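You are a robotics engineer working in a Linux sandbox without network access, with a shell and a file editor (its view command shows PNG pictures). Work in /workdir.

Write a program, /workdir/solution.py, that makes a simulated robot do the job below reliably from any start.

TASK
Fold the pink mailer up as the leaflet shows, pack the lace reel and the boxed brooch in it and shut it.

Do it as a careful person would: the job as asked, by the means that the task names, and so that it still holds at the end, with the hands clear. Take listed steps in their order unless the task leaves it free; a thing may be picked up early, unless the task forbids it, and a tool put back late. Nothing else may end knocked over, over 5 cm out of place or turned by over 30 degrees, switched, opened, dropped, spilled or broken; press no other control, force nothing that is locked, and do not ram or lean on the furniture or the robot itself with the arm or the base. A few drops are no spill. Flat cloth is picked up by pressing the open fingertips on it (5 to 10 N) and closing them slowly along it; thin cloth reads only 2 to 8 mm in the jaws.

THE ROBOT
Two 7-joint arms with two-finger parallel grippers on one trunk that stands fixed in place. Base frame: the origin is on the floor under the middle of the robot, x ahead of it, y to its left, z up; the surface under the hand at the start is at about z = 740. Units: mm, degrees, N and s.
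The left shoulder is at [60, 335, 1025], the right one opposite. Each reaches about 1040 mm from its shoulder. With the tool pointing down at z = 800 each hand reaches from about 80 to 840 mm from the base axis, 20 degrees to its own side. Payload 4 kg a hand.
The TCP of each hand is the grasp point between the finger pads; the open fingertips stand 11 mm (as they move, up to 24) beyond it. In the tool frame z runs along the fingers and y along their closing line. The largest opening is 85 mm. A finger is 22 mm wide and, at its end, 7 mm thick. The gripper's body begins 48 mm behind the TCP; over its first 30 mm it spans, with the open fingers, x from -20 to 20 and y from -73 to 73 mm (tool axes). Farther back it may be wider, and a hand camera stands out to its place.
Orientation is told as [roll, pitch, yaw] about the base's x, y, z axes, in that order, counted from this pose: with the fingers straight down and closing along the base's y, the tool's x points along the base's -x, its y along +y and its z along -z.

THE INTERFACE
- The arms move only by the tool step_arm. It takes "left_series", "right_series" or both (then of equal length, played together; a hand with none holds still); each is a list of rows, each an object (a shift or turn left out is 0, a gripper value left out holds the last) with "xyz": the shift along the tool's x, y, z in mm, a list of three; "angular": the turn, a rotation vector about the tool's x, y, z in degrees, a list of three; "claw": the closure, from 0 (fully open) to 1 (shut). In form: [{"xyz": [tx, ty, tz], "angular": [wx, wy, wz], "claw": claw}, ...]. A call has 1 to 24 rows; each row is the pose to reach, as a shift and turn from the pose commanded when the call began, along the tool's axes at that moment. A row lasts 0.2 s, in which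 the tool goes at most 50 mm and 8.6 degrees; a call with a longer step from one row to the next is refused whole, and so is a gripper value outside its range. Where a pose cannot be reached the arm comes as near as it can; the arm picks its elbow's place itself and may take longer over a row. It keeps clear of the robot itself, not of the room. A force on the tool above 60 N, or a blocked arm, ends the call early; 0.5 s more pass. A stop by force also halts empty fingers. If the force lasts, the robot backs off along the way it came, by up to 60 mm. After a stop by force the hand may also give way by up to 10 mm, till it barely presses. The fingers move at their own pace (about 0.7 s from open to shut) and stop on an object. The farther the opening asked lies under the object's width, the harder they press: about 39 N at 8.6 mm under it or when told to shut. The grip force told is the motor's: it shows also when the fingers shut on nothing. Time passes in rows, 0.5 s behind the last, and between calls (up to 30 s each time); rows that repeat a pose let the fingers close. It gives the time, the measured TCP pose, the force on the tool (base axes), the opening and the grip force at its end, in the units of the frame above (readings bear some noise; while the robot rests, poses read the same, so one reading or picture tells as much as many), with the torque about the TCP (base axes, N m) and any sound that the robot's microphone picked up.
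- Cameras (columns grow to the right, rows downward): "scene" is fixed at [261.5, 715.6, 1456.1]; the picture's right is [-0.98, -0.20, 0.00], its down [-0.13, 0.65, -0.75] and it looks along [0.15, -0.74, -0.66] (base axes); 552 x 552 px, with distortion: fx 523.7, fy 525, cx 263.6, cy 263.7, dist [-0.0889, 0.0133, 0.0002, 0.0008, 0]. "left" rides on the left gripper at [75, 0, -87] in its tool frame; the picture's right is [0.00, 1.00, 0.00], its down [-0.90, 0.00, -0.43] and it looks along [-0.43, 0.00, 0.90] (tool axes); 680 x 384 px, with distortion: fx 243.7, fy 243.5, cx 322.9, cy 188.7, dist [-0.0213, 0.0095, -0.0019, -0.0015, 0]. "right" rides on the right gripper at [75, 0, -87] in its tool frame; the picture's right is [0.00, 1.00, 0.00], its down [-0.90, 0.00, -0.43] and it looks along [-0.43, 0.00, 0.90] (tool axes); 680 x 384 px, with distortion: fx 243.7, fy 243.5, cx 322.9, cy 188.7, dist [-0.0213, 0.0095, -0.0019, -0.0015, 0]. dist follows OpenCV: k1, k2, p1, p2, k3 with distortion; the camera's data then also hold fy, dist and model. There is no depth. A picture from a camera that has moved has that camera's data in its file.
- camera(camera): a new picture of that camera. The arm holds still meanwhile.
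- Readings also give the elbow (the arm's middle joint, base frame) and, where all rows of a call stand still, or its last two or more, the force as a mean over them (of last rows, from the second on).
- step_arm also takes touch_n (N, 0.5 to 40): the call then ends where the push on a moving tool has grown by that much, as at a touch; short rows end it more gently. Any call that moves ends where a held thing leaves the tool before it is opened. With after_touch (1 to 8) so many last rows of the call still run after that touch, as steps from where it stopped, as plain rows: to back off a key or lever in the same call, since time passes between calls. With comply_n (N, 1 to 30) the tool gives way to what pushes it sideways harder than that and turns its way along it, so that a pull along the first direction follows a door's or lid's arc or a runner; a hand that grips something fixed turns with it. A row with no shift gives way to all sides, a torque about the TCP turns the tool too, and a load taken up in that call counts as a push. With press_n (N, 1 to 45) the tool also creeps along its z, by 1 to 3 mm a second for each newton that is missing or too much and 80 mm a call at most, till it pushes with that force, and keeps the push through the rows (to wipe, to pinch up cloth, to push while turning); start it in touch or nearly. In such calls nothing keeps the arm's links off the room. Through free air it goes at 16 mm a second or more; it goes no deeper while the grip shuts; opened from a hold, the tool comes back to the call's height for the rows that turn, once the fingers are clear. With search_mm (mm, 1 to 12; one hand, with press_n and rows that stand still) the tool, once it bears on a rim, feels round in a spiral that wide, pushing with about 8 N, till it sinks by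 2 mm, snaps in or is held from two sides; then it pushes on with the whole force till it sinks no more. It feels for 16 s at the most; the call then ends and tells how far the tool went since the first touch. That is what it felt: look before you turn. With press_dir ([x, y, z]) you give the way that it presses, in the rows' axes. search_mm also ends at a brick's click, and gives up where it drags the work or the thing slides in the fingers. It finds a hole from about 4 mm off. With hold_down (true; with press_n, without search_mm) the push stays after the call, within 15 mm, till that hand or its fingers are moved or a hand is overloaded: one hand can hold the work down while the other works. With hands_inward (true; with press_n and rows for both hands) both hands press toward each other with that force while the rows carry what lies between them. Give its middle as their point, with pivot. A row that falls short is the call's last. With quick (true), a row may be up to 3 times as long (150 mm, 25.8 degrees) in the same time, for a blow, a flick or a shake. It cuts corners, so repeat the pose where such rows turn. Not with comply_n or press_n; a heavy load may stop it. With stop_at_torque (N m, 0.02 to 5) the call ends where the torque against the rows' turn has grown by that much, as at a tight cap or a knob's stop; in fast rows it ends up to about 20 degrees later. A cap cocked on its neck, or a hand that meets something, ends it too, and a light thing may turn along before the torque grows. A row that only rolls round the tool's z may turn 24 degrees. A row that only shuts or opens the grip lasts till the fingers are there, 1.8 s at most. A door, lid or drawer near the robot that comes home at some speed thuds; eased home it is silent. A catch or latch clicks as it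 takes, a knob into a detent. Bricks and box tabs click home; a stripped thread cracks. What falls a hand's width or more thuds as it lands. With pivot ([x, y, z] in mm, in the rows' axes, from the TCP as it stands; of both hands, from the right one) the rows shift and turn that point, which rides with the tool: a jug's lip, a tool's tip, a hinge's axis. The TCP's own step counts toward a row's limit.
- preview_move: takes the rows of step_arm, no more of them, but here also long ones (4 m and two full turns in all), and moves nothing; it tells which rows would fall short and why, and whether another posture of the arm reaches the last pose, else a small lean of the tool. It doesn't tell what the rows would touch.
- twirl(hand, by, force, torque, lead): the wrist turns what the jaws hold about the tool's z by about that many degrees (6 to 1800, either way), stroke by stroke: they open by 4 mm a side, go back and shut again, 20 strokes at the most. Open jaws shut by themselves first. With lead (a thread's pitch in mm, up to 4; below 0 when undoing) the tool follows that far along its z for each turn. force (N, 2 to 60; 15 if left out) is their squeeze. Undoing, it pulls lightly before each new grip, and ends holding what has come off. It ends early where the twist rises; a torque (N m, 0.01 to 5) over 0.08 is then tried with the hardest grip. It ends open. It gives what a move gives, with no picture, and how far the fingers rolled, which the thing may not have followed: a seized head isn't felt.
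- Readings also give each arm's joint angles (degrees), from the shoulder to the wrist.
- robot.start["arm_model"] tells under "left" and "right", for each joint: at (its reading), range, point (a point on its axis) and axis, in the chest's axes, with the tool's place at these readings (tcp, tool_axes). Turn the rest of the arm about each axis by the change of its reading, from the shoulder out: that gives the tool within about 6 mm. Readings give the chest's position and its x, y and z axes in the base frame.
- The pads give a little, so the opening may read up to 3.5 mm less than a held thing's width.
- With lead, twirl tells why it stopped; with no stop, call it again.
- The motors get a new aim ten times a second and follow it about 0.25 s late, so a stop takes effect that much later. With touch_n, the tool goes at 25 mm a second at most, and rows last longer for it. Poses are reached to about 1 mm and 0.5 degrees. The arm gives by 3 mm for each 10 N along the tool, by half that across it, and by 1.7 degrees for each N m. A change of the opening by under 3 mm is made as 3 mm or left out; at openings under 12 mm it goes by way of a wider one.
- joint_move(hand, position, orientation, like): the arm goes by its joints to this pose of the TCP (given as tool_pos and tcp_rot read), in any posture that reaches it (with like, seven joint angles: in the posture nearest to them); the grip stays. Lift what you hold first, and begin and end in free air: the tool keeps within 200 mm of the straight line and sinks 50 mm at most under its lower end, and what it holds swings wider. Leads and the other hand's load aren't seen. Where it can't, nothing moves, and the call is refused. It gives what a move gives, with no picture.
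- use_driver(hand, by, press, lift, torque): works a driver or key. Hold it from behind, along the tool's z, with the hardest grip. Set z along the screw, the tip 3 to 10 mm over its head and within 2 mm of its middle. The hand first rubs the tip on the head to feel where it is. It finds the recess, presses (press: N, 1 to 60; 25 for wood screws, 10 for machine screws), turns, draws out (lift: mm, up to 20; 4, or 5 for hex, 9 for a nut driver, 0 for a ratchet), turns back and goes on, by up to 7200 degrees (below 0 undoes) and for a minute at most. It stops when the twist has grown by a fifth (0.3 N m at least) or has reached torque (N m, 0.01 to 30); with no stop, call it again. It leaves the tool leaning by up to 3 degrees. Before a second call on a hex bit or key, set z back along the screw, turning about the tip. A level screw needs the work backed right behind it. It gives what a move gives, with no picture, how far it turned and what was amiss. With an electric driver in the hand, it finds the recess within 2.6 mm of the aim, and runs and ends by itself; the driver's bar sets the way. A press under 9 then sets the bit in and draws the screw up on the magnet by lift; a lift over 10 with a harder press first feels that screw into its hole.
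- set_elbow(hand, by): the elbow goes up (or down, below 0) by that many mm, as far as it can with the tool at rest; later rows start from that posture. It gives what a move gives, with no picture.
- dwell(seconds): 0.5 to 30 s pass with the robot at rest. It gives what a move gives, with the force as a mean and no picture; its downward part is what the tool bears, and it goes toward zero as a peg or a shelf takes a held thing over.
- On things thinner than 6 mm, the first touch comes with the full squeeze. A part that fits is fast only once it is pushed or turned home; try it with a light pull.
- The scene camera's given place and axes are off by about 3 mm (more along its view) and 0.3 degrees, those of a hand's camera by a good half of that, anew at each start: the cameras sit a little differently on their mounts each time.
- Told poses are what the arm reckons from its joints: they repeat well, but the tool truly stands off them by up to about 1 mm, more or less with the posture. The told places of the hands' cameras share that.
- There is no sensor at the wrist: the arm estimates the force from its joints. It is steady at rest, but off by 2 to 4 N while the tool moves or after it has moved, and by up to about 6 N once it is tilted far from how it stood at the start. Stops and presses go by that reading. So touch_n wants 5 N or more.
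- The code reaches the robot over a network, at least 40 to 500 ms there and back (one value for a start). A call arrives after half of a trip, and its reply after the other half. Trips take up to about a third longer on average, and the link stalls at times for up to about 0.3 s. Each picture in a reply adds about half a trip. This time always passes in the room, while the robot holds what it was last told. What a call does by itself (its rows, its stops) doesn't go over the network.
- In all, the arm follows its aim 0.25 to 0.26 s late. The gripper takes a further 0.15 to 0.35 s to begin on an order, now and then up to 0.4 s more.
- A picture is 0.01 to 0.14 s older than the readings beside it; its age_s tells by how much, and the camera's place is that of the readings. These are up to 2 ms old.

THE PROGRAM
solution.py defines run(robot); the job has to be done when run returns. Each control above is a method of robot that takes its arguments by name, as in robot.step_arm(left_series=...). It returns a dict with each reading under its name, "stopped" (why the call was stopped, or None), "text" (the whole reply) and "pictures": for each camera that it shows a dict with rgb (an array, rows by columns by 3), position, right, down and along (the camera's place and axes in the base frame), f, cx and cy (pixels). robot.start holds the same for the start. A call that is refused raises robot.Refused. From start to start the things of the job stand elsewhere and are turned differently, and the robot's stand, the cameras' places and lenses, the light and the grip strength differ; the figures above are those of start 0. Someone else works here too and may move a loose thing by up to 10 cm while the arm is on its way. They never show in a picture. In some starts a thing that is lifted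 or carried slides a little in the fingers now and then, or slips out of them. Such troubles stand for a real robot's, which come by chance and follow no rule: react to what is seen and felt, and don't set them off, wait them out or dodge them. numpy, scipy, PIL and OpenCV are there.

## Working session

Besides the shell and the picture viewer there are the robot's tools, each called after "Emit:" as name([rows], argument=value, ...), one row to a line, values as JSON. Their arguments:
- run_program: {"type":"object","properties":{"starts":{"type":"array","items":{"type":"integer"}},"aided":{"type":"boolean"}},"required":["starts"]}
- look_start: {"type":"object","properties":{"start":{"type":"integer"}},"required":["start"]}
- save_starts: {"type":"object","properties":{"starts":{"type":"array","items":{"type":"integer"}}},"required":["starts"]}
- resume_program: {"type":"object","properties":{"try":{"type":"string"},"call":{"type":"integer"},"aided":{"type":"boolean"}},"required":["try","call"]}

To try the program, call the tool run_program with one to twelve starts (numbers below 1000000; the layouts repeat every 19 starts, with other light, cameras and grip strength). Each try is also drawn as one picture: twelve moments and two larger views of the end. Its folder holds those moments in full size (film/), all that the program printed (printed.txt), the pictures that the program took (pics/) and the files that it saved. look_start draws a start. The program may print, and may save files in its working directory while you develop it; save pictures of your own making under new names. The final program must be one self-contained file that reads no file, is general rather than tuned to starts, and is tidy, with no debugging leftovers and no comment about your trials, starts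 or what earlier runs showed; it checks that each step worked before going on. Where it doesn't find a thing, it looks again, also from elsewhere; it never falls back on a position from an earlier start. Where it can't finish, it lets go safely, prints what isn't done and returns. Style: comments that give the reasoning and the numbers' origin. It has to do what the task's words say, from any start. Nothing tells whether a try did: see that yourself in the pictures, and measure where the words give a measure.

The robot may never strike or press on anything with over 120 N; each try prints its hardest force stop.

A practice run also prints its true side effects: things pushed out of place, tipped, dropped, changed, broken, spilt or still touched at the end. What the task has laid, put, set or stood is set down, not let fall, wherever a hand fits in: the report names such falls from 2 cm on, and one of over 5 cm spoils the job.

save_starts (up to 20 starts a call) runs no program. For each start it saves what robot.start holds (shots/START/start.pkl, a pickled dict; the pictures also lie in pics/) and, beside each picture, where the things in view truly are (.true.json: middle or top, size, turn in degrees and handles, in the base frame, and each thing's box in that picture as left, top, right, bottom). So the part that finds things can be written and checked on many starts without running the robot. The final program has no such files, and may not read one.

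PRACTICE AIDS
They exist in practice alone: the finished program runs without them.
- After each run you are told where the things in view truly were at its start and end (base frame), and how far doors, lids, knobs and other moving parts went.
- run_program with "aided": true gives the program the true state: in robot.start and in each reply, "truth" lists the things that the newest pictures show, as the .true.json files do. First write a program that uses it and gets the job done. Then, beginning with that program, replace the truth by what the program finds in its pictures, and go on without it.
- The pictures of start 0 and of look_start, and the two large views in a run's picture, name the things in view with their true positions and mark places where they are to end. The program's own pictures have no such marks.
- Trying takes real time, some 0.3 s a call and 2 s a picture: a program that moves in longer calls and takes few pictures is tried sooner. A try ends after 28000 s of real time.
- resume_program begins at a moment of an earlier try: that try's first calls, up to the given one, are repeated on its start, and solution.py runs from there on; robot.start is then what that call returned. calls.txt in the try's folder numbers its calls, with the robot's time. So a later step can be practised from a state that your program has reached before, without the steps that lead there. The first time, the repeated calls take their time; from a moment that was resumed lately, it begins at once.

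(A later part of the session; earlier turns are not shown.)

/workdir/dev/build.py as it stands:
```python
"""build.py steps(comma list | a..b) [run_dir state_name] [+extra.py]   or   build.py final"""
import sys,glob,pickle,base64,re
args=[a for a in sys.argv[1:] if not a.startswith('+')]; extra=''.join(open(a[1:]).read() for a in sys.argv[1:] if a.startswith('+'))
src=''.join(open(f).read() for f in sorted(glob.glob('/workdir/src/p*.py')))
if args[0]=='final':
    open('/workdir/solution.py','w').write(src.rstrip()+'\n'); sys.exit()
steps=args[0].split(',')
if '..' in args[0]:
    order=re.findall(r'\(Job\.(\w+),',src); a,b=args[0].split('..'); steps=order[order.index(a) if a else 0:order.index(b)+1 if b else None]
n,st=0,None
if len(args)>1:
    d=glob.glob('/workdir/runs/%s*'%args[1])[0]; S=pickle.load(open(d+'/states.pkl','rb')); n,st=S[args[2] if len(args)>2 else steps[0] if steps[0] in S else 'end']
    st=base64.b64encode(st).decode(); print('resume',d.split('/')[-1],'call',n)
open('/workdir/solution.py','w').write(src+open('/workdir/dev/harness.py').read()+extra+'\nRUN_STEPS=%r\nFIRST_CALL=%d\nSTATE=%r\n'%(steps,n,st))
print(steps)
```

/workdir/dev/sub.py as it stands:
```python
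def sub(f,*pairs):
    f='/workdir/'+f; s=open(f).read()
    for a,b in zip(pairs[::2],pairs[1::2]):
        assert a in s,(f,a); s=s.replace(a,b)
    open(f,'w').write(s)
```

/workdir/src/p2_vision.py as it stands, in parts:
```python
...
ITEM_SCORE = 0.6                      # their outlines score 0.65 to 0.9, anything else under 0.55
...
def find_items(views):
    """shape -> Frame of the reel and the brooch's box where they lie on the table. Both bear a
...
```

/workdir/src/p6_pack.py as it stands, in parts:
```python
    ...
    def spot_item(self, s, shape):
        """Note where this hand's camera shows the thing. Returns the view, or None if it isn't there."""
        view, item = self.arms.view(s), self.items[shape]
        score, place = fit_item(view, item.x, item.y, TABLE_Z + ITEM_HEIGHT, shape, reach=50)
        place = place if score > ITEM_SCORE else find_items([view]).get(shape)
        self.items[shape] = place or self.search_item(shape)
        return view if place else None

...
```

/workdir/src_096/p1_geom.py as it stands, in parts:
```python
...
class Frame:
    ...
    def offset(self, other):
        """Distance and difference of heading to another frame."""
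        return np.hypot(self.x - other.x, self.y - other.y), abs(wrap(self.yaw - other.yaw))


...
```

Emit:
run_program(starts=[1,2,3,6,8,13], aided=true)

```text
start 1: the program ran to its end; ended at 398 s after 194 calls; force stops 0; side effects: none; picture: runs/099_start1/film.png
truly, at the start (base frame, mm): pink mailer middle [472.0, 30.0, 741.0], turned -93.0 degrees; lace reel middle [445.0, 295.0, 749.0], turned -7.0 degrees; pink mailer inside top [476.0, 30.0, 743.0], turned -93.0 degrees; boxed brooch middle [456.0, -354.0, 749.0], turned 83.0 degrees; pink mailer left inner wall middle [482.0, 214.0, 741.0], turned to -0.0 degrees (shut 90.0, open 0.0); pink mailer left wall top middle [480.0, 180.0, 741.0], turned to -0.0 degrees (shut 90.0, open 0.0); pink mailer right inner wall middle [462.0, -153.0, 741.0], turned to -0.0 degrees (shut 90.0, open 0.0); pink mailer right wall top middle [464.0, -120.0, 741.0], turned to -0.0 degrees (shut 90.0, open 0.0); pink mailer left back ear middle [559.0, 128.0, 741.0], turned to 0.0 degrees (shut 90.0, open 0.0); pink mailer left outer wall middle [478.0, 145.0, 741.0], turned to -0.0 degrees (shut 90.0, open 0.0); pink mailer right outer wall middle [466.0, -85.0, 741.0], turned to -0.0 degrees (shut 90.0, open 0.0); pink mailer right back ear middle [548.0, -77.0, 741.0], turned to 0.0 degrees (shut 90.0, open 0.0); pink mailer left lid wing middle [641.0, 116.0, 741.0], turned to 0.0 degrees (shut 90.0, open 0.0); pink mailer right lid wing middle [631.0, -74.0, 741.0], turned to 0.0 degrees (shut 90.0, open 0.0); pink mailer left front ear middle [396.0, 137.0, 741.0], turned to -0.0 degrees (shut 90.0, open 0.0); pink mailer right front ear middle [385.0, -68.0, 741.0], turned to -0.0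 degrees (shut 90.0, open 0.0)
truly, at the end (base frame, mm): pink mailer right wall top middle [433.0, -113.0, 804.0], turned to 94.2 degrees (shut 90.0, open 0.0); pink mailer left wall top middle [434.0, 47.0, 804.0], turned to 94.2 degrees (shut 90.0, open 0.0); pink mailer right outer wall middle [433.0, -116.0, 773.0], turned to 89.6 degrees (shut 90.0, open 0.0); pink mailer left outer wall middle [434.0, 51.0, 773.0], turned to 89.6 degrees (shut 90.0, open 0.0); pink mailer right lid wing middle [434.0, -104.0, 779.0], turned to 92.5 degrees (shut 90.0, open 0.0); pink mailer left lid wing middle [435.0, 38.0, 779.0], turned to 92.0 degrees (shut 90.0, open 0.0); pink mailer right inner wall middle [433.0, -109.0, 773.0], turned to 85.1 degrees (shut 90.0, open 0.0); pink mailer lid middle [434.0, -33.0, 802.0], turned to 91.4 degrees (shut 90.0, open 0.0); pink mailer front wall middle [381.0, -32.0, 773.0], turned to 89.2 degrees (shut 90.0, open 0.0); pink mailer tuck flap middle [384.0, -32.0, 772.0], turned to 88.1 degrees (shut 90.0, open 0.0); pink mailer back wall middle [484.0, -33.0, 773.0], turned to 91.2 degrees (shut 90.0, open 0.0)
truly, parts that move: pink mailer left inner wall turns from 90 (shut) to 0 (open) degrees: -0 at the start, -0 to 108.9 on the way, 85.1 at the end; pink mailer left wall top turns from 90 (shut) to 0 (open) degrees: -0 at the start, -0 to 99.3 on the way, 94.2 at the end; pink mailer right inner wall turns from 90 (shut) to 0 (open) degrees: -0 at the start, -0 to 110.1 on the way, 85.1 at the end; pink mailer right wall top turns from 90 (shut) to 0 (open) degrees: -0 at the start, -0 to 99 on the way, 94.2 at the end; pink mailer left back ear turns from 90 (shut) to 0 (open) degrees: 0 at the start, -0.5 to 161.9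 on the way, 89.5 at the end; pink mailer left outer wall turns from 90 (shut) to 0 (open) degrees: -0 at the start, -0 to 90.4 on the way, 89.6 at the end; pink mailer right outer wall turns from 90 (shut) to 0 (open) degrees: -0 at the start, -0.1 to 90.4 on the way, 89.6 at the end; pink mailer right back ear turns from 90 (shut) to 0 (open) degrees: 0 at the start, 0 to 160.8 on the way, 89.5 at the end
camera right gain 1.56

start 2: the program ran to its end; ended at 536 s after 221 calls; force stops 0; side effects: none; picture: runs/099_start2/film.png
truly, at the start (base frame, mm): pink mailer middle [392.0, 73.0, 741.0], turned -138.0 degrees; lace reel middle [313.0, 259.0, 749.0], turned 170.0 degrees; pink mailer inside top [395.0, 70.0, 743.0], turned -138.0 degrees; boxed brooch middle [352.0, -366.0, 749.0], turned -66.0 degrees; pink mailer left inner wall middle [528.0, 197.0, 741.0], turned to -0.0 degrees (shut 90.0, open 0.0); pink mailer tuck flap middle [556.0, -106.0, 741.0], turned to -0.0 degrees (shut 90.0, open 0.0); pink mailer left wall top middle [503.0, 174.0, 741.0], turned to -0.0 degrees (shut 90.0, open 0.0); pink mailer right lid wing middle [433.0, -113.0, 741.0], turned to 0.0 degrees (shut 90.0, open 0.0); pink mailer lid middle [503.0, -49.0, 741.0], turned to -0.0 degrees (shut 90.0, open 0.0); pink mailer left front ear middle [413.0, 202.0, 741.0], turned to -0.0 degrees (shut 90.0, open 0.0); pink mailer left outer wall middle [477.0, 150.0, 741.0], turned to -0.0 degrees (shut 90.0, open 0.0); mailer leaflet middle [737.0, -5.0, 873.0], turned -94.0 degrees; pink mailer left lid wing middle [573.0, 16.0, 741.0], turned to 0.0 degrees (shut 90.0, open 0.0); pink mailer back wall middle [449.0, 11.0, 741.0], turned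 to -0.0 degrees (shut 90.0, open 0.0); pink mailer right back ear middle [372.0, -57.0, 741.0], turned to 0.0 degrees (shut 90.0, open 0.0); pink mailer left back ear middle [523.0, 82.0, 741.0], turned to 0.0 degrees (shut 90.0, open 0.0)
truly, at the end (base frame, mm): pink mailer left wall top middle [432.0, 24.0, 804.0], turned to 93.8 degrees (shut 90.0, open 0.0); pink mailer right wall top middle [433.0, -136.0, 804.0], turned to 94.2 degrees (shut 90.0, open 0.0); pink mailer left outer wall middle [432.0, 27.0, 773.0], turned to 89.6 degrees (shut 90.0, open 0.0); pink mailer right outer wall middle [433.0, -140.0, 773.0], turned to 89.6 degrees (shut 90.0, open 0.0); pink mailer left lid wing middle [433.0, 14.0, 779.0], turned to 94.3 degrees (shut 90.0, open 0.0); pink mailer right lid wing middle [434.0, -125.0, 779.0], turned to 96.4 degrees (shut 90.0, open 0.0); pink mailer right inner wall middle [433.0, -132.0, 773.0], turned to 85.1 degrees (shut 90.0, open 0.0); pink mailer lid middle [432.0, -56.0, 802.0], turned to 91.5 degrees (shut 90.0, open 0.0); pink mailer front wall middle [380.0, -56.0, 773.0], turned to 89.3 degrees (shut 90.0, open 0.0); pink mailer tuck flap middle [383.0, -56.0, 772.0], turned to 88.1 degrees (shut 90.0, open 0.0); pink mailer back wall middle [483.0, -56.0, 773.0], turned to 91.1 degrees (shut 90.0, open 0.0); mailer leaflet middle [737.0, -5.0, 873.0], turned -94.0 degrees
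truly, parts that move: pink mailer left inner wall turns from 90 (shut) to 0 (open) degrees: -0 at the start, -0 to 110.5 on the way, 85.5 at the end; pink mailer tuck flap turns from 90 (shut) to 0 (open) degrees: -0 at the start, -0.3 to 114.5 on the way, 88.1 at the end; pink mailer left wall top turns from 90 (shut) to 0 (open) degrees: -0 at the start, -0 to 99.3 on the way, 93.8 at the end; pink mailer right lid wing turns from 90 (shut) to 0 (open) degrees: 0 at the start, -0.5 to 168.8 on the way, 96.4 at the end; pink mailer lid turns from 90 (shut) to 0 (open) degrees: -0 at the start, -0.2 to 91.5 on the way, 91.5 at the end; pink mailer left front ear turns from 90 (shut) to 0 (open) degrees: -0 at the start, -39.6 to 164.8 on the way, 89.4 at the end; pink mailer left outer wall turns from 90 (shut) to 0 (open) degrees: -0 at the start, -0 to 90.4 on the way, 89.6 at the end; pink mailer left lid wing turns from 90 (shut) to 0 (open) degrees: 0 at the start, 0 to 166.6 on the way, 94.3 at the end
camera left gain 1.75

start 3: the program ran to its end; ended at 381 s after 188 calls; force stops 0; side effects: none; picture: runs/099_start3/film.png
truly, at the start (base frame, mm): pink mailer middle [433.0, 31.0, 741.0], turned -94.0 degrees; lace reel middle [435.0, 324.0, 749.0], turned 53.0 degrees; pink mailer inside top [437.0, 30.0, 743.0], turned -94.0 degrees; boxed brooch middle [514.0, -252.0, 749.0], turned -164.0 degrees; pink mailer left inner wall middle [446.0, 214.0, 741.0], turned to -0.0 degrees (shut 90.0, open 0.0); pink mailer left wall top middle [444.0, 180.0, 741.0], turned to -0.0 degrees (shut 90.0, open 0.0); pink mailer right wall top middle [422.0, -119.0, 741.0], turned to -0.0 degrees (shut 90.0, open 0.0); pink mailer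 left back ear middle [522.0, 127.0, 741.0], turned to 0.0 degrees (shut 90.0, open 0.0); pink mailer left outer wall middle [441.0, 145.0, 741.0], turned to -0.0 degrees (shut 90.0, open 0.0); pink mailer right inner wall middle [419.0, -153.0, 741.0], turned to -0.0 degrees (shut 90.0, open 0.0); pink mailer right outer wall middle [424.0, -84.0, 741.0], turned to -0.0 degrees (shut 90.0, open 0.0); pink mailer right back ear middle [507.0, -78.0, 741.0], turned to 0.0 degrees (shut 90.0, open 0.0); pink mailer right front ear middle [344.0, -66.0, 741.0], turned to -0.0 degrees (shut 90.0, open 0.0); pink mailer left lid wing middle [604.0, 113.0, 741.0], turned to 0.0 degrees (shut 90.0, open 0.0); pink mailer left front ear middle [359.0, 139.0, 741.0], turned to -0.0 degrees (shut 90.0, open 0.0); pink mailer right lid wing middle [590.0, -76.0, 741.0], turned to 0.0 degrees (shut 90.0, open 0.0)
truly, at the end (base frame, mm): pink mailer left wall top middle [453.0, 120.0, 804.0], turned to 92.6 degrees (shut 90.0, open 0.0); pink mailer right wall top middle [454.0, -41.0, 804.0], turned to 94.3 degrees (shut 90.0, open 0.0); pink mailer left outer wall middle [453.0, 123.0, 773.0], turned to 89.6 degrees (shut 90.0, open 0.0); pink mailer right outer wall middle [454.0, -44.0, 773.0], turned to 89.6 degrees (shut 90.0, open 0.0); pink mailer left lid wing middle [455.0, 112.0, 779.0], turned to 89.9 degrees (shut 90.0, open 0.0); pink mailer left inner wall middle [454.0, 116.0, 774.0], turned to 86.7 degrees (shut 90.0, open 0.0); pink mailer right lid wing middle [455.0, -31.0, 779.0], turned to 94.2 degrees (shut 90.0, open 0.0); pink mailer right inner wall middle [454.0, -37.0, 773.0], turned to 85.1 degrees (shut 90.0, open 0.0); pink mailer lid middle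 [454.0, 40.0, 802.0], turned to 91.5 degrees (shut 90.0, open 0.0); pink mailer front wall middle [402.0, 39.0, 773.0], turned to 89.2 degrees (shut 90.0, open 0.0); pink mailer tuck flap middle [405.0, 39.0, 772.0], turned to 88.1 degrees (shut 90.0, open 0.0); pink mailer back wall middle [505.0, 40.0, 773.0], turned to 91.1 degrees (shut 90.0, open 0.0)
truly, parts that move: pink mailer left inner wall turns from 90 (shut) to 0 (open) degrees: -0 at the start, -0 to 110.2 on the way, 86.7 at the end; pink mailer left wall top turns from 90 (shut) to 0 (open) degrees: -0 at the start, -0 to 99.1 on the way, 92.6 at the end; pink mailer right wall top turns from 90 (shut) to 0 (open) degrees: -0 at the start, -0 to 99.4 on the way, 94.3 at the end; pink mailer left back ear turns from 90 (shut) to 0 (open) degrees: 0 at the start, 0 to 162.3 on the way, 89.5 at the end; pink mailer left outer wall turns from 90 (shut) to 0 (open) degrees: -0 at the start, -0 to 90.4 on the way, 89.6 at the end; pink mailer right inner wall turns from 90 (shut) to 0 (open) degrees: -0 at the start, -0 to 108.7 on the way, 85.1 at the end; pink mailer right outer wall turns from 90 (shut) to 0 (open) degrees: -0 at the start, -0 to 90.4 on the way, 89.6 at the end; pink mailer right back ear turns from 90 (shut) to 0 (open) degrees: 0 at the start, -0.2 to 162.2 on the way, 89.5 at the end
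camera right gain 1.78

start 6: the program ran to its end; ended at 464 s after 204 calls; force stops 0; side effects: none; picture: runs/099_start6/film.png
truly, at the start (base frame, mm): pink mailer middle [518.0, -63.0, 741.0], turned -108.0 degrees; lace reel middle [492.0, 275.0, 749.0], turned 93.0 degrees; pink mailer inside top [522.0, -64.0, 743.0], turned -108.0 degrees; boxed brooch middle [463.0, -378.0, 749.0], turned -89.0 degrees; pink mailer right inner wall middle [462.0, -238.0, 741.0], turned to -0.0 degrees (shut 90.0, open 0.0); pink mailer right wall top middle [472.0, -206.0, 741.0], turned to -0.0 degrees (shut 90.0, open 0.0); pink mailer right outer wall middle [483.0, -173.0, 741.0], turned to -0.0 degrees (shut 90.0, open 0.0); pink mailer right back ear middle [564.0, -186.0, 741.0], turned to 0.0 degrees (shut 90.0, open 0.0); pink mailer right front ear middle [409.0, -136.0, 741.0], turned to -0.0 degrees (shut 90.0, open 0.0); pink mailer right lid wing middle [645.0, -204.0, 741.0], turned to 0.0 degrees (shut 90.0, open 0.0); pink mailer left front ear middle [473.0, 59.0, 741.0], turned to -0.0 degrees (shut 90.0, open 0.0); pink mailer back wall middle [598.0, -89.0, 741.0], turned to -0.0 degrees (shut 90.0, open 0.0); pink mailer left wall top middle [565.0, 79.0, 741.0], turned to -0.0 degrees (shut 90.0, open 0.0); pink mailer left outer wall middle [554.0, 46.0, 741.0], turned to -0.0 degrees (shut 90.0, open 0.0); pink mailer left inner wall middle [575.0, 112.0, 741.0], turned to -0.0 degrees (shut 90.0, open 0.0); pink mailer front wall middle [440.0, -38.0, 741.0], turned to 0.0 degrees (shut 90.0, open 0.0)
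truly, at the end (base frame, mm): pink mailer left wall top middle [456.0, 25.0, 804.0], turned to 93.5 degrees (shut 90.0, open 0.0); pink mailer right wall top middle [451.0, -135.0, 804.0], turned to 94.3 degrees (shut 90.0, open 0.0); pink mailer left outer wall middle [456.0, 29.0, 773.0], turned to 89.6 degrees (shut 90.0, open 0.0); pink mailer right outer wall middle [451.0, -138.0, 773.0], turned to 89.6 degrees (shut 90.0, open 0.0); pink mailer left lid wing middle [457.0, 16.0, 779.0], turned to 92.8 degrees (shut 90.0, open 0.0); pink mailer right lid wing middle [453.0, -124.0, 779.0], turned to 96.5 degrees (shut 90.0, open 0.0); pink mailer right inner wall middle [451.0, -131.0, 773.0], turned to 85.0 degrees (shut 90.0, open 0.0); pink mailer lid middle [454.0, -55.0, 802.0], turned to 91.5 degrees (shut 90.0, open 0.0); pink mailer front wall middle [401.0, -53.0, 773.0], turned to 89.3 degrees (shut 90.0, open 0.0); pink mailer tuck flap middle [404.0, -53.0, 772.0], turned to 88.1 degrees (shut 90.0, open 0.0); pink mailer back wall middle [504.0, -56.0, 773.0], turned to 91.1 degrees (shut 90.0, open 0.0)
truly, parts that move: pink mailer right inner wall turns from 90 (shut) to 0 (open) degrees: -0 at the start, -0 to 110.1 on the way, 85 at the end; pink mailer right wall top turns from 90 (shut) to 0 (open) degrees: -0 at the start, -0 to 99 on the way, 94.3 at the end; pink mailer right outer wall turns from 90 (shut) to 0 (open) degrees: -0 at the start, -0 to 90.4 on the way, 89.6 at the end; pink mailer right back ear turns from 90 (shut) to 0 (open) degrees: 0 at the start, 0 to 162.8 on the way, 89.5 at the end; pink mailer right front ear turns from 90 (shut) to 0 (open) degrees: -0 at the start, -39.1 to 156.1 on the way, 89.4 at the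 end; pink mailer right lid wing turns from 90 (shut) to 0 (open) degrees: 0 at the start, -0.1 to 169.9 on the way, 96.5 at the end; pink mailer left front ear turns from 90 (shut) to 0 (open) degrees: -0 at the start, -39.1 to 165.4 on the way, 89.4 at the end; pink mailer back wall turns from 90 (shut) to 0 (open) degrees: -0 at the start, -0 to 91.2 on the way, 91.1 at the end
camera left gain 2.06

start 8: the program ran to its end; ended at 500 s after 226 calls; force stops 0; side effects: none; picture: runs/099_start8/film.png
truly, at the start (base frame, mm): pink mailer middle [473.0, -64.0, 741.0], turned -147.0 degrees; lace reel middle [383.0, 232.0, 749.0], turned -86.0 degrees; pink mailer inside top [476.0, -68.0, 743.0], turned -147.0 degrees; boxed brooch middle [447.0, -428.0, 749.0], turned -137.0 degrees; pink mailer left front ear middle [515.0, 60.0, 741.0], turned to -0.0 degrees (shut 90.0, open 0.0); pink mailer right lid wing middle [482.0, -254.0, 741.0], turned to 0.0 degrees (shut 90.0, open 0.0); pink mailer tuck flap middle [604.0, -268.0, 741.0], turned to -0.0 degrees (shut 90.0, open 0.0); pink mailer left wall top middle [599.0, 17.0, 741.0], turned to -0.0 degrees (shut 90.0, open 0.0); pink mailer left inner wall middle [628.0, 35.0, 741.0], turned to -0.0 degrees (shut 90.0, open 0.0); pink mailer left outer wall middle [570.0, -2.0, 741.0], turned to -0.0 degrees (shut 90.0, open 0.0); pink mailer lid middle [562.0, -203.0, 741.0], turned to -0.0 degrees (shut 90.0, open 0.0); pink mailer front wall middle [429.0, 5.0, 741.0], turned to 0.0 degrees (shut 90.0, open 0.0); pink mailer right back ear middle [431.0, -188.0, 741.0], turned to 0.0 degrees (shut 90.0, open 0.0); pink mailer back wall middle [518.0, -134.0, 741.0],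 turned to -0.0 degrees (shut 90.0, open 0.0); pink mailer left back ear middle [604.0, -77.0, 741.0], turned to 0.0 degrees (shut 90.0, open 0.0); pink mailer left lid wing middle [642.0, -151.0, 741.0], turned to 0.0 degrees (shut 90.0, open 0.0)
truly, at the end (base frame, mm): pink mailer right wall top middle [433.0, -167.0, 804.0], turned to 94.4 degrees (shut 90.0, open 0.0); pink mailer left wall top middle [435.0, -7.0, 805.0], turned to 90.2 degrees (shut 90.0, open 0.0); pink mailer right outer wall middle [433.0, -171.0, 773.0], turned to 89.6 degrees (shut 90.0, open 0.0); pink mailer left outer wall middle [435.0, -4.0, 773.0], turned to 89.6 degrees (shut 90.0, open 0.0); pink mailer right lid wing middle [434.0, -158.0, 779.0], turned to 93.7 degrees (shut 90.0, open 0.0); pink mailer right inner wall middle [433.0, -164.0, 773.0], turned to 84.9 degrees (shut 90.0, open 0.0); pink mailer left lid wing middle [436.0, -17.0, 779.0], turned to 94.3 degrees (shut 90.0, open 0.0); pink mailer lid middle [434.0, -87.0, 802.0], turned to 91.5 degrees (shut 90.0, open 0.0); pink mailer front wall middle [382.0, -86.0, 773.0], turned to 89.3 degrees (shut 90.0, open 0.0); pink mailer tuck flap middle [385.0, -86.0, 772.0], turned to 88.1 degrees (shut 90.0, open 0.0); pink mailer back wall middle [485.0, -88.0, 773.0], turned to 91.1 degrees (shut 90.0, open 0.0)
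truly, parts that move: pink mailer left front ear turns from 90 (shut) to 0 (open) degrees: -0 at the start, -38.6 to 166.3 on the way, 89.4 at the end; pink mailer right lid wing turns from 90 (shut) to 0 (open) degrees: 0 at the start, -0.4 to 166.8 on the way, 93.7 at the end; pink mailer tuck flap turns from 90 (shut) to 0 (open) degrees: -0 at the start, -0.5 to 113.3 on the way, 88.1 at the end; pink mailer left wall top turns from 90 (shut) to 0 (open) degrees: -0 at the start, -0 to 98.4 on the way, 90.2 at the end; pink mailer left inner wall turns from 90 (shut) to 0 (open) degrees: -0 at the start, -0 to 109.2 on the way, 89.2 at the end; pink mailer left outer wall turns from 90 (shut) to 0 (open) degrees: -0 at the start, -0 to 90 on the way, 89.6 at the end; pink mailer lid turns from 90 (shut) to 0 (open) degrees: -0 at the start, -1 to 91.5 on the way, 91.5 at the end; pink mailer front wall turns from 90 (shut) to 0 (open) degrees: 0 at the start, 0 to 142.6 on the way, 89.3 at the end
camera left gain 2.20

start 13: the program ran to its end; ended at 427 s after 198 calls; force stops 0; side effects: none; picture: runs/099_start13/film.png
truly, at the start (base frame, mm): pink mailer middle [443.0, 12.0, 741.0], turned -125.0 degrees; lace reel middle [470.0, 228.0, 749.0], turned -154.0 degrees; pink mailer inside top [446.0, 10.0, 743.0], turned -125.0 degrees; boxed brooch middle [508.0, -358.0, 749.0], turned 35.0 degrees; pink mailer left wall top middle [530.0, 135.0, 741.0], turned to -0.0 degrees (shut 90.0, open 0.0); pink mailer left inner wall middle [549.0, 162.0, 741.0], turned to -0.0 degrees (shut 90.0, open 0.0); pink mailer left outer wall middle [509.0, 106.0, 741.0], turned to -0.0 degrees (shut 90.0, open 0.0); pink mailer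 left front ear middle [436.0, 143.0, 741.0], turned to -0.0 degrees (shut 90.0, open 0.0); pink mailer left back ear middle [569.0, 49.0, 741.0], turned to 0.0 degrees (shut 90.0, open 0.0); pink mailer right back ear middle [450.0, -119.0, 741.0], turned to 0.0 degrees (shut 90.0, open 0.0); pink mailer front wall middle [375.0, 60.0, 741.0], turned to 0.0 degrees (shut 90.0, open 0.0); pink mailer back wall middle [511.0, -36.0, 741.0], turned to -0.0 degrees (shut 90.0, open 0.0); pink mailer right lid wing middle [522.0, -160.0, 741.0], turned to 0.0 degrees (shut 90.0, open 0.0); pink mailer right wall top middle [356.0, -110.0, 741.0], turned to -0.0 degrees (shut 90.0, open 0.0); pink mailer right outer wall middle [376.0, -81.0, 741.0], turned to -0.0 degrees (shut 90.0, open 0.0); pink mailer left lid wing middle [632.0, -5.0, 741.0], turned to 0.0 degrees (shut 90.0, open 0.0)
truly, at the end (base frame, mm): pink mailer right wall top middle [450.0, -148.0, 804.0], turned to 94.3 degrees (shut 90.0, open 0.0); pink mailer left wall top middle [453.0, 12.0, 804.0], turned to 93.9 degrees (shut 90.0, open 0.0); pink mailer right outer wall middle [450.0, -151.0, 773.0], turned to 89.6 degrees (shut 90.0, open 0.0); pink mailer left outer wall middle [453.0, 16.0, 773.0], turned to 89.6 degrees (shut 90.0, open 0.0); pink mailer right lid wing middle [452.0, -138.0, 779.0], turned to 94.1 degrees (shut 90.0, open 0.0); pink mailer right inner wall middle [451.0, -144.0, 773.0], turned to 85.0 degrees (shut 90.0, open 0.0); pink mailer left lid wing middle [454.0, 3.0, 779.0], turned to 92.0 degrees (shut 90.0, open 0.0); pink mailer left inner wall middle [453.0, 9.0, 773.0], turned to 85.5 degrees (shut 90.0, open 0.0); pink mailer lid middle [452.0, -68.0,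 802.0], turned to 91.5 degrees (shut 90.0, open 0.0); pink mailer front wall middle [400.0, -67.0, 773.0], turned to 89.2 degrees (shut 90.0, open 0.0); pink mailer tuck flap middle [403.0, -67.0, 772.0], turned to 88.1 degrees (shut 90.0, open 0.0); pink mailer back wall middle [503.0, -69.0, 773.0], turned to 91.2 degrees (shut 90.0, open 0.0)
truly, parts that move: pink mailer left wall top turns from 90 (shut) to 0 (open) degrees: -0 at the start, -0.1 to 99 on the way, 93.9 at the end; pink mailer left inner wall turns from 90 (shut) to 0 (open) degrees: -0 at the start, -0 to 109.6 on the way, 85.5 at the end; pink mailer left outer wall turns from 90 (shut) to 0 (open) degrees: -0 at the start, -0 to 90.4 on the way, 89.6 at the end; pink mailer left front ear turns from 90 (shut) to 0 (open) degrees: -0 at the start, -38.7 to 166.7 on the way, 89.4 at the end; pink mailer left back ear turns from 90 (shut) to 0 (open) degrees: 0 at the start, -0.1 to 159.1 on the way, 89.5 at the end; pink mailer right back ear turns from 90 (shut) to 0 (open) degrees: 0 at the start, 0 to 162.3 on the way, 89.5 at the end; pink mailer front wall turns from 90 (shut) to 0 (open) degrees: 0 at the start, 0 to 141.8 on the way, 89.2 at the end; pink mailer back wall turns from 90 (shut) to 0 (open) degrees: -0 at the start, -0 to 91.2 on the way, 91.2 at the end
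camera right gain 1.75
```

```bash
cd /workdir && dev/S 099 | grep -v "take_posture\|tuck_in\|grip z"; grep -B12 -A14 "second_roll did not" runs/098_start500009/log.txt | cut -c1-170
```

```text
# 099_start1
  sights 2,0,0/184 1,-0,-0/177 0,-0,0/49 -1,-0,0/86 0,-1,-0/107 1,-2,0/151 1,-0,0/177 1,0,1/88 2,-0,1/89 1,-0,1/182 1,1,-0/302
  !! second_roll did not work
      lace reel true [19. 25. 12.] -8.0 0 
      boxed brooch true [-11. -33.  12.] 90.0 0 
  ALL DONE bw=90 fw=89 l=91 lbe=90 lfe=89 liw=85 llw=92 low=90 lwt=94 rbe=90 rfe=89 riw=85 rlw=92 row=90 rwt=94 tf=88
# 099_start13
  sights 1,1,0/232 1,1,0/159 1,2,-1/50 -1,2,1/114 -1,-3,0/103 -1,-0,0/116 -0,1,0/123 -0,2,-0/96 0,-1,1/71 -0,1,0/137 -1,2,0/273
      lace reel true [19.5 28.3 12. ] -154.0 0 
      boxed brooch true [-10.5 -31.2  12. ] 89.0 0 
  ALL DONE bw=90 fw=89 l=92 lbe=90 lfe=89 liw=86 llw=92 low=90 lwt=94 rbe=90 rfe=89 riw=85 rlw=94 row=90 rwt=94 tf=88
# 099_start2
  sights -0,-0,-0/291 -0,1,-0/79 -0,0,0/134 0,-1,0/205 -1,-0,1/47 -0,-0,1/88 -0,0,1/147 2,-0,-0/100 -0,3,1/75 -0,0,1/145 -1,-0,1/221
  !! pack_reel did not work
  !! pack_reel did not work
      lace reel true [16. 26. 12.] 97.0 0 
      boxed brooch true [-12. -34.  12.] 1.0 0 
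  ALL DONE bw=90 fw=89 l=92 lbe=90 lfe=89 liw=86 llw=94 low=90 lwt=94 rbe=90 rfe=89 riw=85 rlw=96 row=90 rwt=94 tf=88
# 099_start3
  sights -2,2,-0/359 -0,-0,0/138 -1,-1,0/133 -1,1,-0/196 -2,3,0/73 -1,3,0/108 -1,0,0/197 -1,0,-0/106 -1,1,0/105 -1,0,0/205 -2,0,0/356
      lace reel true [20. 26. 12.] 53.0 0 
      boxed brooch true [-11. -32.  12.] 180.0 0 
  ALL DONE bw=91 fw=89 l=92 lbe=90 lfe=89 liw=87 llw=90 low=90 lwt=93 rbe=90 rfe=89 riw=85 rlw=94 row=90 rwt=94 tf=88
# 099_start6
  sights 0,0,-0/286 2,0,1/145 0,-1,0/106 0,-0,0/177 0,-1,0/114 0,-0,0/106 0,0,-0/160 1,-1,-1/92 1,2,0/80 1,0,-0/137 0,0,0/249
  !! pack_reel did not work
  !! pack_reel did not work
  !! pack_reel did not work
      lace reel true [17.1 25.6 12. ] 91.0 0 
      boxed brooch true [ -8.9 -32.3  12. ] -92.0 0 
  ALL DONE bw=90 fw=89 l=92 lbe=90 lfe=89 liw=86 llw=93 low=90 lwt=94 rbe=90 rfe=89 riw=85 rlw=96 row=90 rwt=94 tf=88
# 099_start8
  sights -0,1,0/248 -1,2,-0/76 -1,4,-0/111 -2,3,-0/181 -1,1,1/37 -1,1,-0/61 -1,1,0/186 -1,1,0/98 -1,1,0/83 -1,1,0/191 -2,1,0/267
  !! pack_reel did not work
  !! pack_reel did not work
  !! pack_reel did not work
  !! pack_reel did not work
  !! pack_reel did not work
  !! pack_reel did not work
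      lace reel true [20.5 28.4 12. ] -117.0 0 
      boxed brooch true [-10.4 -33.2  12. ] -91.0 0 
  ALL DONE bw=90 fw=89 l=92 lbe=90 lfe=89 liw=89 llw=94 low=90 lwt=90 rbe=90 rfe=89 riw=85 rlw=94 row=90 rwt=94 tf=88
91 t204 raise_side:1148 l F2,2,4 e2 g3 [434 -6 0 t1] riw=5 row=11 rwt=6  
92 t205 raise_side:1149 l F1,3,18 e1 g3 z55.6 G26 [435 -7 0 t0]   
93 t209 raise_side:1150 r F1,-2,4 e1 g0  rfe=90 riw=10 row=90 rwt=87  
94 t211 raise_side:1153 r F2,0,-1 e1 g0  rfe=87 riw=2 rwt=42  
   creases row 46(90) rwt 44(42) riw -0(2)
== second_raise done; call 95; frame [434.6  -5.1  -0.2] err [-0.4  1.9 -0.2]
96 t212 roll_side:1173 r F2,0,0 e1 g0    
97 t215 roll_side:1175 r F0,-1,1 e1 g50 [435 -7 -1 t0] row=45  
98 t217 roll_side:1177 r F0,-6,0 e0 g51 [435 -7 0 t0] rfe=90 riw=4 row=90 rwt=59  
99 t221 roll_side:1179 r F0,-4,4 e2 g33  riw=49 rwt=99  
100 t223 roll_side:1180 r F1,-1,6 e3 g17  riw=93 rwt=77  
101 t225 roll_side:1182 r F1,-1,-1 e1 g30 [435 -7 0 t1] rfe=87 riw=47 row=51 rwt=55  
!! second_roll did not work
102 t228 roll_side:1173 r F1,0,-1 e1 g0  bw=89  
103 t231 roll_side:1175 r F2,-2,-1 e1 g50    
104 t233 roll_side:1177 r F2,-4,1 e0 g51 [435 -7 0 t0] rfe=90 row=90  
105 t237 roll_side:1179 r F3,-5,-2 e10 g39 [436 -7 0 t0] riw=62 rwt=72  STOP stopped in row 6 (right hand): the held thing left the tool; the commanded pose 
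106 t239 roll_side:1179 r F0,-6,2 e2 g33  riw=71 rwt=79  
107 t242 roll_side:1180 r F-1,-3,6 e3 g9  riw=110 rwt=71  
108 t244 roll_side:1182 r F2,1,-2 e1 g30  riw=102 rwt=78  
109 t245 roll_side:1184 r F1,-1,0 e1 g0    
110 t247 roll_side:1185 r F2,1,13 e7 g0 z89.1 G24  riw=85 rwt=95 HEARD click 
111 t248 roll_side:1188 r F3,-2,0 e8 g0    
== second_roll done; call 111; frame [434.6  -5.1  -0.2] err [-1.4  1.9 -0.2]
112 t250 let_go_of_bo:1216 l F2,-1,0 e5 g35    
113 t253 let_go_of_bo:1217 l F3,-2,0 e1 g0 r F2,1,-1 e1 g0    
   sight [ 0.2  0.3 -0.1] +- [0.3 0.3 0.2] n191 l 2(0) low 90(90) row 90(90)
```

```bash
cd /workdir && for s in 8 6 2; do echo "# $s"; sed -n '/== let_go_of_box/,/== pack_reel/p' runs/099_start$s/log.txt | grep -v "look_down\|take_posture\|search_item\|bend_wrist" | cut -c1-120; done
```

```text
# 8
== let_go_of_box done; call 110; frame [432.9 -85.3  -0.7] err [-1.1  0.7  0.3]
111 t264 pick_up:1284 l F3,-1,-1 e1 g85  bw=89  
   fit round 0.49 [381. 232.   0.] [383.0, 232.0, 749.0]
!! pack_reel did not work
117 t280 pick_up:1284 l F2,-2,-1 e1 g85    
   fit round 0.45 [382. 232.   0.] [383.0, 232.0, 749.0]
!! pack_reel did not work
124 t296 pick_up:1284 l F3,-1,-1 e1 g85    
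   fit round 0.51 [382. 233.   0.] [383.0, 232.0, 749.0]
!! pack_reel did not work
130 t310 pick_up:1284 l F2,0,0 e1 g85    
   fit round 0.43 [382. 233.   0.] [383.0, 232.0, 749.0]
!! pack_reel did not work
137 t327 pick_up:1284 l F1,0,-2 e1 g85    
   fit round 0.49 [381. 233.   0.] [383.0, 232.0, 749.0]
!! pack_reel did not work
143 t341 pick_up:1284 l F1,-1,-1 e1 g85    
   fit round 0.45 [382. 233.   0.] [383.0, 232.0, 749.0]
!! pack_reel did not work
150 t357 pick_up:1284 l F4,0,0 e1 g85    
   fit round 0.68 [382. 233.   0.] [383.0, 232.0, 749.0]
152 t359 <genexpr>:1291 l F1,0,0 e1 g85    
154 t361 <genexpr>:1291 l F2,0,-1 e0 g85 J[ 50  36  25 139 140   1 -21]    
156 t364 pick_up:1294 l F2,0,-1 e0 g53    
   sight [-0.8  0.8  0.2] +- [0.5 0.4 0.4] n98 
158 t369 pack:1323 l F3,-1,1 e1 g53    
159 t370 pack:1326 l F1,-1,1 e1 g53    
160 t372 pack:1332 l F1,-1,1 e1 g62    
161 t373 pack:1333 l F3,0,0 e1 g62    
162 t375 find_in_box:1344 l F-1,0,-1 e1 g85    
   fit round 0.90 [453.9 -58.3   0. ] [455.0, -58.0, 752.0]
164 t379 pack:1336 l F0,1,0 e1 g0    
== pack_reel done; call 164; frame [432.9 -85.3  -0.7] err [-1.1  0.7  0.3]
# 6
== let_go_of_box done; call 108; frame [452.5 -55.   -1. ] err [ 0.5  0.  -0. ]
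109 t266 pick_up:1284 l F-1,-1,0 e0 g85    
   fit round 0.52 [493. 274.   0.] [492.0, 275.0, 749.0]
!! pack_reel did not work
115 t281 pick_up:1284 l F-1,-1,-1 e1 g85    
   fit round 0.55 [493. 274.   0.] [492.0, 275.0, 749.0]
!! pack_reel did not work
122 t300 pick_up:1284 l F0,-2,0 e1 g85    
   fit round 0.48 [492. 275.   0.] [492.0, 275.0, 749.0]
!! pack_reel did not work
128 t316 pick_up:1284 l F0,-1,0 e1 g85    
   fit round 0.62 [493. 275.   0.] [492.0, 275.0, 749.0]
130 t318 <genexpr>:1291 l F-1,0,0 e1 g85    
132 t320 <genexpr>:1291 l F-1,-1,0 e1 g85    
134 t323 pick_up:1294 l F-1,-1,0 e1 g54    
   sight [ 1.1 -0.6 -0.6] +- [0.5 0.4 0.4] n92 
136 t327 pack:1323 l F0,-1,0 e1 g54    
137 t328 pack:1326 l F0,-2,1 e1 g54    
138 t330 pack:1332 l F1,-1,0 e0 g62    
139 t332 pack:1333 l F1,-1,0 e1 g62    
140 t333 find_in_box:1344 l F0,-1,0 e2 g85    
   fit round 0.92 [470.5 -31.    0. ] [470.0, -30.0, 752.0]
142 t337 pack:1336 l F-2,-1,0 e1 g0    
== pack_reel done; call 142; frame [452.5 -55.   -1. ] err [ 0.5  0.  -0. ]
# 2
== let_go_of_box done; call 131; frame [432.6 -55.7   0.1] err [-0.4  0.3  1.1]
132 t347 pick_up:1284 l F0,-2,0 e2 g85    
   fit round 0.49 [313. 261.   0.] [313.0, 259.0, 749.0]
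!! pack_reel did not work
138 t362 pick_up:1284 l F0,-3,1 e1 g85    
   fit round 0.55 [313. 261.   0.] [313.0, 259.0, 749.0]
!! pack_reel did not work
145 t378 pick_up:1284 l F0,-2,1 e1 g85    
   fit round 0.61 [313. 261.   0.] [313.0, 259.0, 749.0]
147 t380 <genexpr>:1291 l F1,-1,2 e1 g85    
149 t383 <genexpr>:1291 l F0,-2,2 e1 g85    
151 t386 pick_up:1294 l F1,-2,3 e1 g54    
   sight [ 1.9 -0.3 -0.1] +- [0.4 0.4 0.3] n100 
153 t392 pack:1323 l F0,-1,1 e1 g54    
154 t393 pack:1326 l F-2,-2,1 e1 g54    
155 t395 pack:1332 l F-1,-2,1 e1 g62    
156 t397 pack:1333 l F-1,-2,1 e1 g62    
157 t398 find_in_box:1344 l F0,-1,0 e2 g85    
   fit round 0.85 [451.6 -30.7   0. ] [449.0, -30.0, 752.0]
159 t403 pack:1336 l F1,-2,1 e0 g0    
== pack_reel done; call 159; frame [432.6 -55.7   0.1] err [-0.4  0.3  1.1]
```

```bash
cd /workdir && python - <<'E'
exec(open('dev/sub.py').read())
sub('src/p6_pack.py',
"""        place = place if score > ITEM_SCORE else find_items([view]).get(shape)
""","""        # Glare may hide half of its outline, so a weaker match will do right where it was seen before.
        if score < (0.35 if place.offset(item)[0] < 5 else ITEM_SCORE):
            place = find_items([view]).get(shape)
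""")
E
for d in runs/07[0-9]_* runs/08[0-9]_* runs/09[0-9]_*; do [ -f $d/log.txt ] && grep -q "== first_roll\|first_roll did" $d/log.txt && echo "$(basename $d) $(grep -h 'did not work' $d/log.txt | awk '{print $2}' | uniq -c | tr -s ' \n' ' ')"; done; grep -h -B8 "roll did not" runs/0[789]*/log.txt | grep "roll_side:.* g1[3-9]\|roll_side:.* g2[0-9]\|err" | cut -c1-130
```

```text
070_start10 
070_start15 
070_start16 
070_start7 
074_start42  1 first_roll 1 second_roll 
080_start51  1 first_roll 1 second_roll 
080_start59  1 first_roll 
081_start48 
081_start53 
081_start57  1 first_roll 1 pack_reel 
081_start58 
081_start62 
081_start66  1 first_roll 
081_start68  1 first_roll 1 second_roll 
081_start69 
089_start11 
089_start16 
089_start17  2 pack_reel 
089_start4 
089_start7 
089_start9 
092_start88 
098_start500009  1 second_roll 
098_start88 
099_start1  1 second_roll 
099_start13 
099_start2  2 pack_reel 
099_start3 
099_start6  3 pack_reel 
099_start8  6 pack_reel 
== first_raise done; call 64; frame [ 499.9 -149.1    0. ] err [-1.1  0.9  2. ]
69 t192 roll_side:1146 r F1,3,4 e4 g18 [501 -150 -1 t0] riw=91 rwt=79  
== second_raise done; call 101; frame [ 500.7 -150.7   -0.4] err [-0.3  1.3 -0.4]
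106 t276 roll_side:1146 l F-1,-4,4 e3 g15 [502 -150 0 t0] lbe=89 liw=99 lwt=74  
== first_raise done; call 75; frame [447.  -61.5  -0.5] err [-1.   2.5  0.5]
81 t187 roll_side:1152 r F1,1,8 e3 g18  rbe=89 riw=88 rwt=81  
== second_raise done; call 114; frame [446.7 -63.4  -0.2] err [-1.3  1.6 -0.2]
119 t260 roll_side:1152 l F2,-4,6 e5 g17  liw=91 lwt=79  
91 t225 roll_side:1152 r F1,2,3 e2 g17 J[ 21  34 -19 126  68  20  79] [427 -55 0 t0] riw=94 rwt=77  
== first_raise done; call 63; frame [427.6  -9.8   0.1] err [ 0.6 -0.8  2.1]
68 t171 roll_side:1152 r F0,1,5 e4 g15 [428 -11 -1 t0] rbe=89 riw=100 rwt=73  
== first_raise done; call 63; frame [427.3 -91.   -0.6] err [-0.7  3.   0.4]
68 t176 roll_side:1152 r F-1,-3,10 e4 g16  rbe=90 riw=97 rwt=74  
== first_raise done; call 63; frame [447.7  75.4   1. ] err [-1.3 -1.6 -1. ]
68 t162 roll_side:1152 l F-1,2,5 e2 g14 [449 78 2 t0] liw=103 lwt=71  
== second_raise done; call 101; frame [450.8  80.7   1.6] err [0.8 1.7 0.6]
105 t236 roll_side:1151 r F-1,-7,7 e5 g27 [450 80 2 t0] riw=55 rwt=99  
106 t238 roll_side:1152 r F0,-1,2 e3 g18 [450 79 1 t0] rbe=89 rfe=89 riw=90 rwt=79  
== second_raise done; call 95; frame [434.6  -5.1  -0.2] err [-0.4  1.9 -0.2]
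100 t223 roll_side:1180 r F1,-1,6 e3 g17  riw=93 rwt=77  
== second_raise done; call 96; frame [431.  -34.9  -0.6] err [-0.  -2.9 -0.6]
101 t230 roll_side:1180 l F-2,0,4 e3 g20  liw=79 lwt=87  
```

```bash
cd /workdir && python dev/build.py final && diff cand_096.py solution.py; awk 'length>120' solution.py; python -m pyflakes solution.py 2>/dev/null; python -c "import ast;ast.parse(open('solution.py').read())"; cp solution.py cand_100.py; cp -r src src_100
```

```text
199c199
<     def __init__(self, picture, mount=np.zeros(6)):
---
>     def __init__(self, picture, mount=np.zeros(6), earlier=None):
207a208,212
>         # In overexposure the card's red is the first to reach its top, and the table's green. Where
>         # both colours have, it may be either; and the table's tint is then better known from before.
>         glare = self.green > 248
>         self.white = glare & (red > 248)
>         self.washed_out = self.white.mean() > 0.1
209c214
<         lit = self.green > min(45, np.median(self.green))
---
>         lit = (self.green > min(45, np.median(self.green))) & ~glare
211a217
>         self.tint = table = earlier.tint if earlier and self.washed_out else table
217,219c223,224
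<         # where red is overexposed). The wooden floor is as red as the card, but much yellower; and
<         # where green is overexposed too, the table turns white.
<         self.table = (self.redness < 0.075) & (self.green > 0.33 * table[1])
---
>         # where red is overexposed). The wooden floor is as red as the card, but much yellower.
>         self.table = np.where(glare, ~self.white, (self.redness < 0.075) & (self.green > 0.33 * table[1]))
221c226
<                      & (yellowness < 0.1 * self.redness) & (self.green < 248))
---
>                      & (yellowness < 0.1 * self.redness) & ~glare)
284c289,290
<     red, pink, table = (view.sample(image, line) for image in (view.red, view.pink, view.table))
---
>     red, card, table = (view.sample(image, line)
>                         for image in (view.red, view.pink | view.white, view.table | view.white))
287c293
<     clean = (pink[:, :-10] > 0.5) & (table[:, 10:] > 0.5)
---
>     clean = (card[:, :-10] > 0.5) & (table[:, 10:] > 0.5) & (red[:, :-10] > red[:, 10:] + 6)
289a296,298
>     if view.washed_out:  # the overexposed side of an edge seems a pixel larger
>         glare = view.sample(view.rgb[..., 0] > 248, line)
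>         where += glare[:, 10:-1] - glare[:, :-11]
299c308
<     are the search widths in pixels. Returns parameters, their spread and the number of points hit.
---
>     are the search widths in pixels. Returns parameters, their spread and each view's points hit.
304c313
<         slopes, misses = [np.zeros((0, len(p)))], [np.zeros(0)]
---
>         slopes, misses, owners = [np.zeros((0, len(p)))], [np.zeros(0)], []
306a316
>             owners += [k] * len(index)
310,311c320,321
<         slopes, misses = np.vstack(slopes), np.concatenate(misses)
<         slopes, misses = slopes[~np.isnan(misses)], misses[~np.isnan(misses)]
---
>         found = ~np.isnan(np.concatenate(misses))
>         slopes, misses, owners = np.vstack(slopes)[found], np.concatenate(misses)[found], np.array(owners, int)[found]
318c328,329
<     return p, np.sqrt(np.diag(np.linalg.inv(information))), int((np.abs(misses - slopes @ step) < 1).sum())
---
>     hits = np.bincount(owners[np.abs(misses - slopes @ step) < 1], minlength=len(views))
>     return p, np.sqrt(np.diag(np.linalg.inv(information))), hits
352,353c363,364
<         p, spread, self.support = fit_outline(views, draw, rough, spread)
<         self.frame = Frame(*p[:3])
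---
>         p, spread, hits = fit_outline(views, draw, rough, spread)
>         self.frame, self.support = Frame(*p[:3]), hits.sum()
360c371,372
<     different turns of the wrists: a mount's error turns with the wrist, and the blank stays."""
---
>     different turns of the wrists: a mount's error turns with the wrist, and the blank stays.
>     Also returns the points hit, by camera and view."""
372,374c384,386
<     p, _, support = fit_outline([view for s in HAND for view in views[s]], draw,
<                                 vec(frame.x, frame.y, frame.yaw, *[0] * 12), vec(10, 10, 5, *2 * mount_spread))
<     return mounts(p), Frame(*p[:3]), support
---
>     p, _, hits = fit_outline([view for s in HAND for view in views[s]], draw,
>                              vec(frame.x, frame.y, frame.yaw, *[0] * 12), vec(10, 10, 5, *2 * mount_spread))
>     return mounts(p), Frame(*p[:3]), hits.reshape(2, -1)
412c424
<         beyond = view.plan(~view.pink, x, y, TABLE_Z) > 0.5  # in view, and not the card's overhang
---
>         beyond = view.plan(~view.pink & ~view.white, x, y, TABLE_Z) > 0.5  # in view, and no card or glare
512a525
>         self.views = {s: View(robot.start['pictures'][HAND[s]]) for s in HAND}  # the latest ones
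547c560,562
<         return View(self.robot.camera(camera=HAND[s])['pictures'][HAND[s]], self.mounts[s])
---
>         picture = self.robot.camera(camera=HAND[s])['pictures'][HAND[s]]
>         self.views[s] = View(picture, self.mounts[s], self.views[s])
>         return self.views[s]
725,726c740,744
<             seen = Sighting([arms.view(s) for s in sides], guess, self.angles, free)
<             if seen.support >= (40 if seen.frame.offset(self.frame)[0] < 15 else 80):
---
>             views = [arms.view(s) for s in sides]
>             # Washed-out pictures show a third of that or more: enough to correct the known place only.
>             sway, enough = (1.5, 20) if all(view.washed_out for view in views) else (6, 40)
>             seen = Sighting(views, guess, self.angles, free, sway)
>             if seen.support >= (enough if seen.frame.offset(self.frame)[0] < 15 else 80):
869,870c887,890
<         mounts, frame, support = calibrate({s: [views[s], arms.view(s)] for s in HAND}, self.frame)
<         if support < 400:  # of about 750: it has been moved between the views
---
>         mounts, frame, hits = calibrate({s: [views[s], arms.view(s)] for s in HAND}, self.frame)
>         # A clear view shows 140 points or more. If neither camera has that in both, or a mount seems
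>         # off by four times its spread, the blank has been moved between the views.
>         if hits.min(1).max() < 100 or max(np.abs(mount[:3]).max() for mount in mounts.values()) > 8:
1243c1263,1265
<         place = place if score > ITEM_SCORE else find_items([view]).get(shape)
---
>         # Glare may hide half of its outline, so a weaker match will do right where it was seen before.
>         if score < (0.35 if place.offset(item)[0] < 5 else ITEM_SCORE):
>             place = find_items([view]).get(shape)
1490c1512,1513
<         """Set down what is carried, open the jaws, and draw the hands back along their fingers."""
---
>         """Set down what is carried, open the jaws, and draw the hands back along their fingers,
>         till no flap is left between them."""
1496,1497c1519,1520
<             arms.release(s, min(arms.gap(s) + 12, 85))
<             back = arms.aim[s][0] - 80 * arms.aim[s][1][:, 2]
---
>             arms.release(s, np.clip(arms.gap(s) + 12, 30, 85))
>             back = arms.aim[s][0] - 140 * arms.aim[s][1][:, 2]
```

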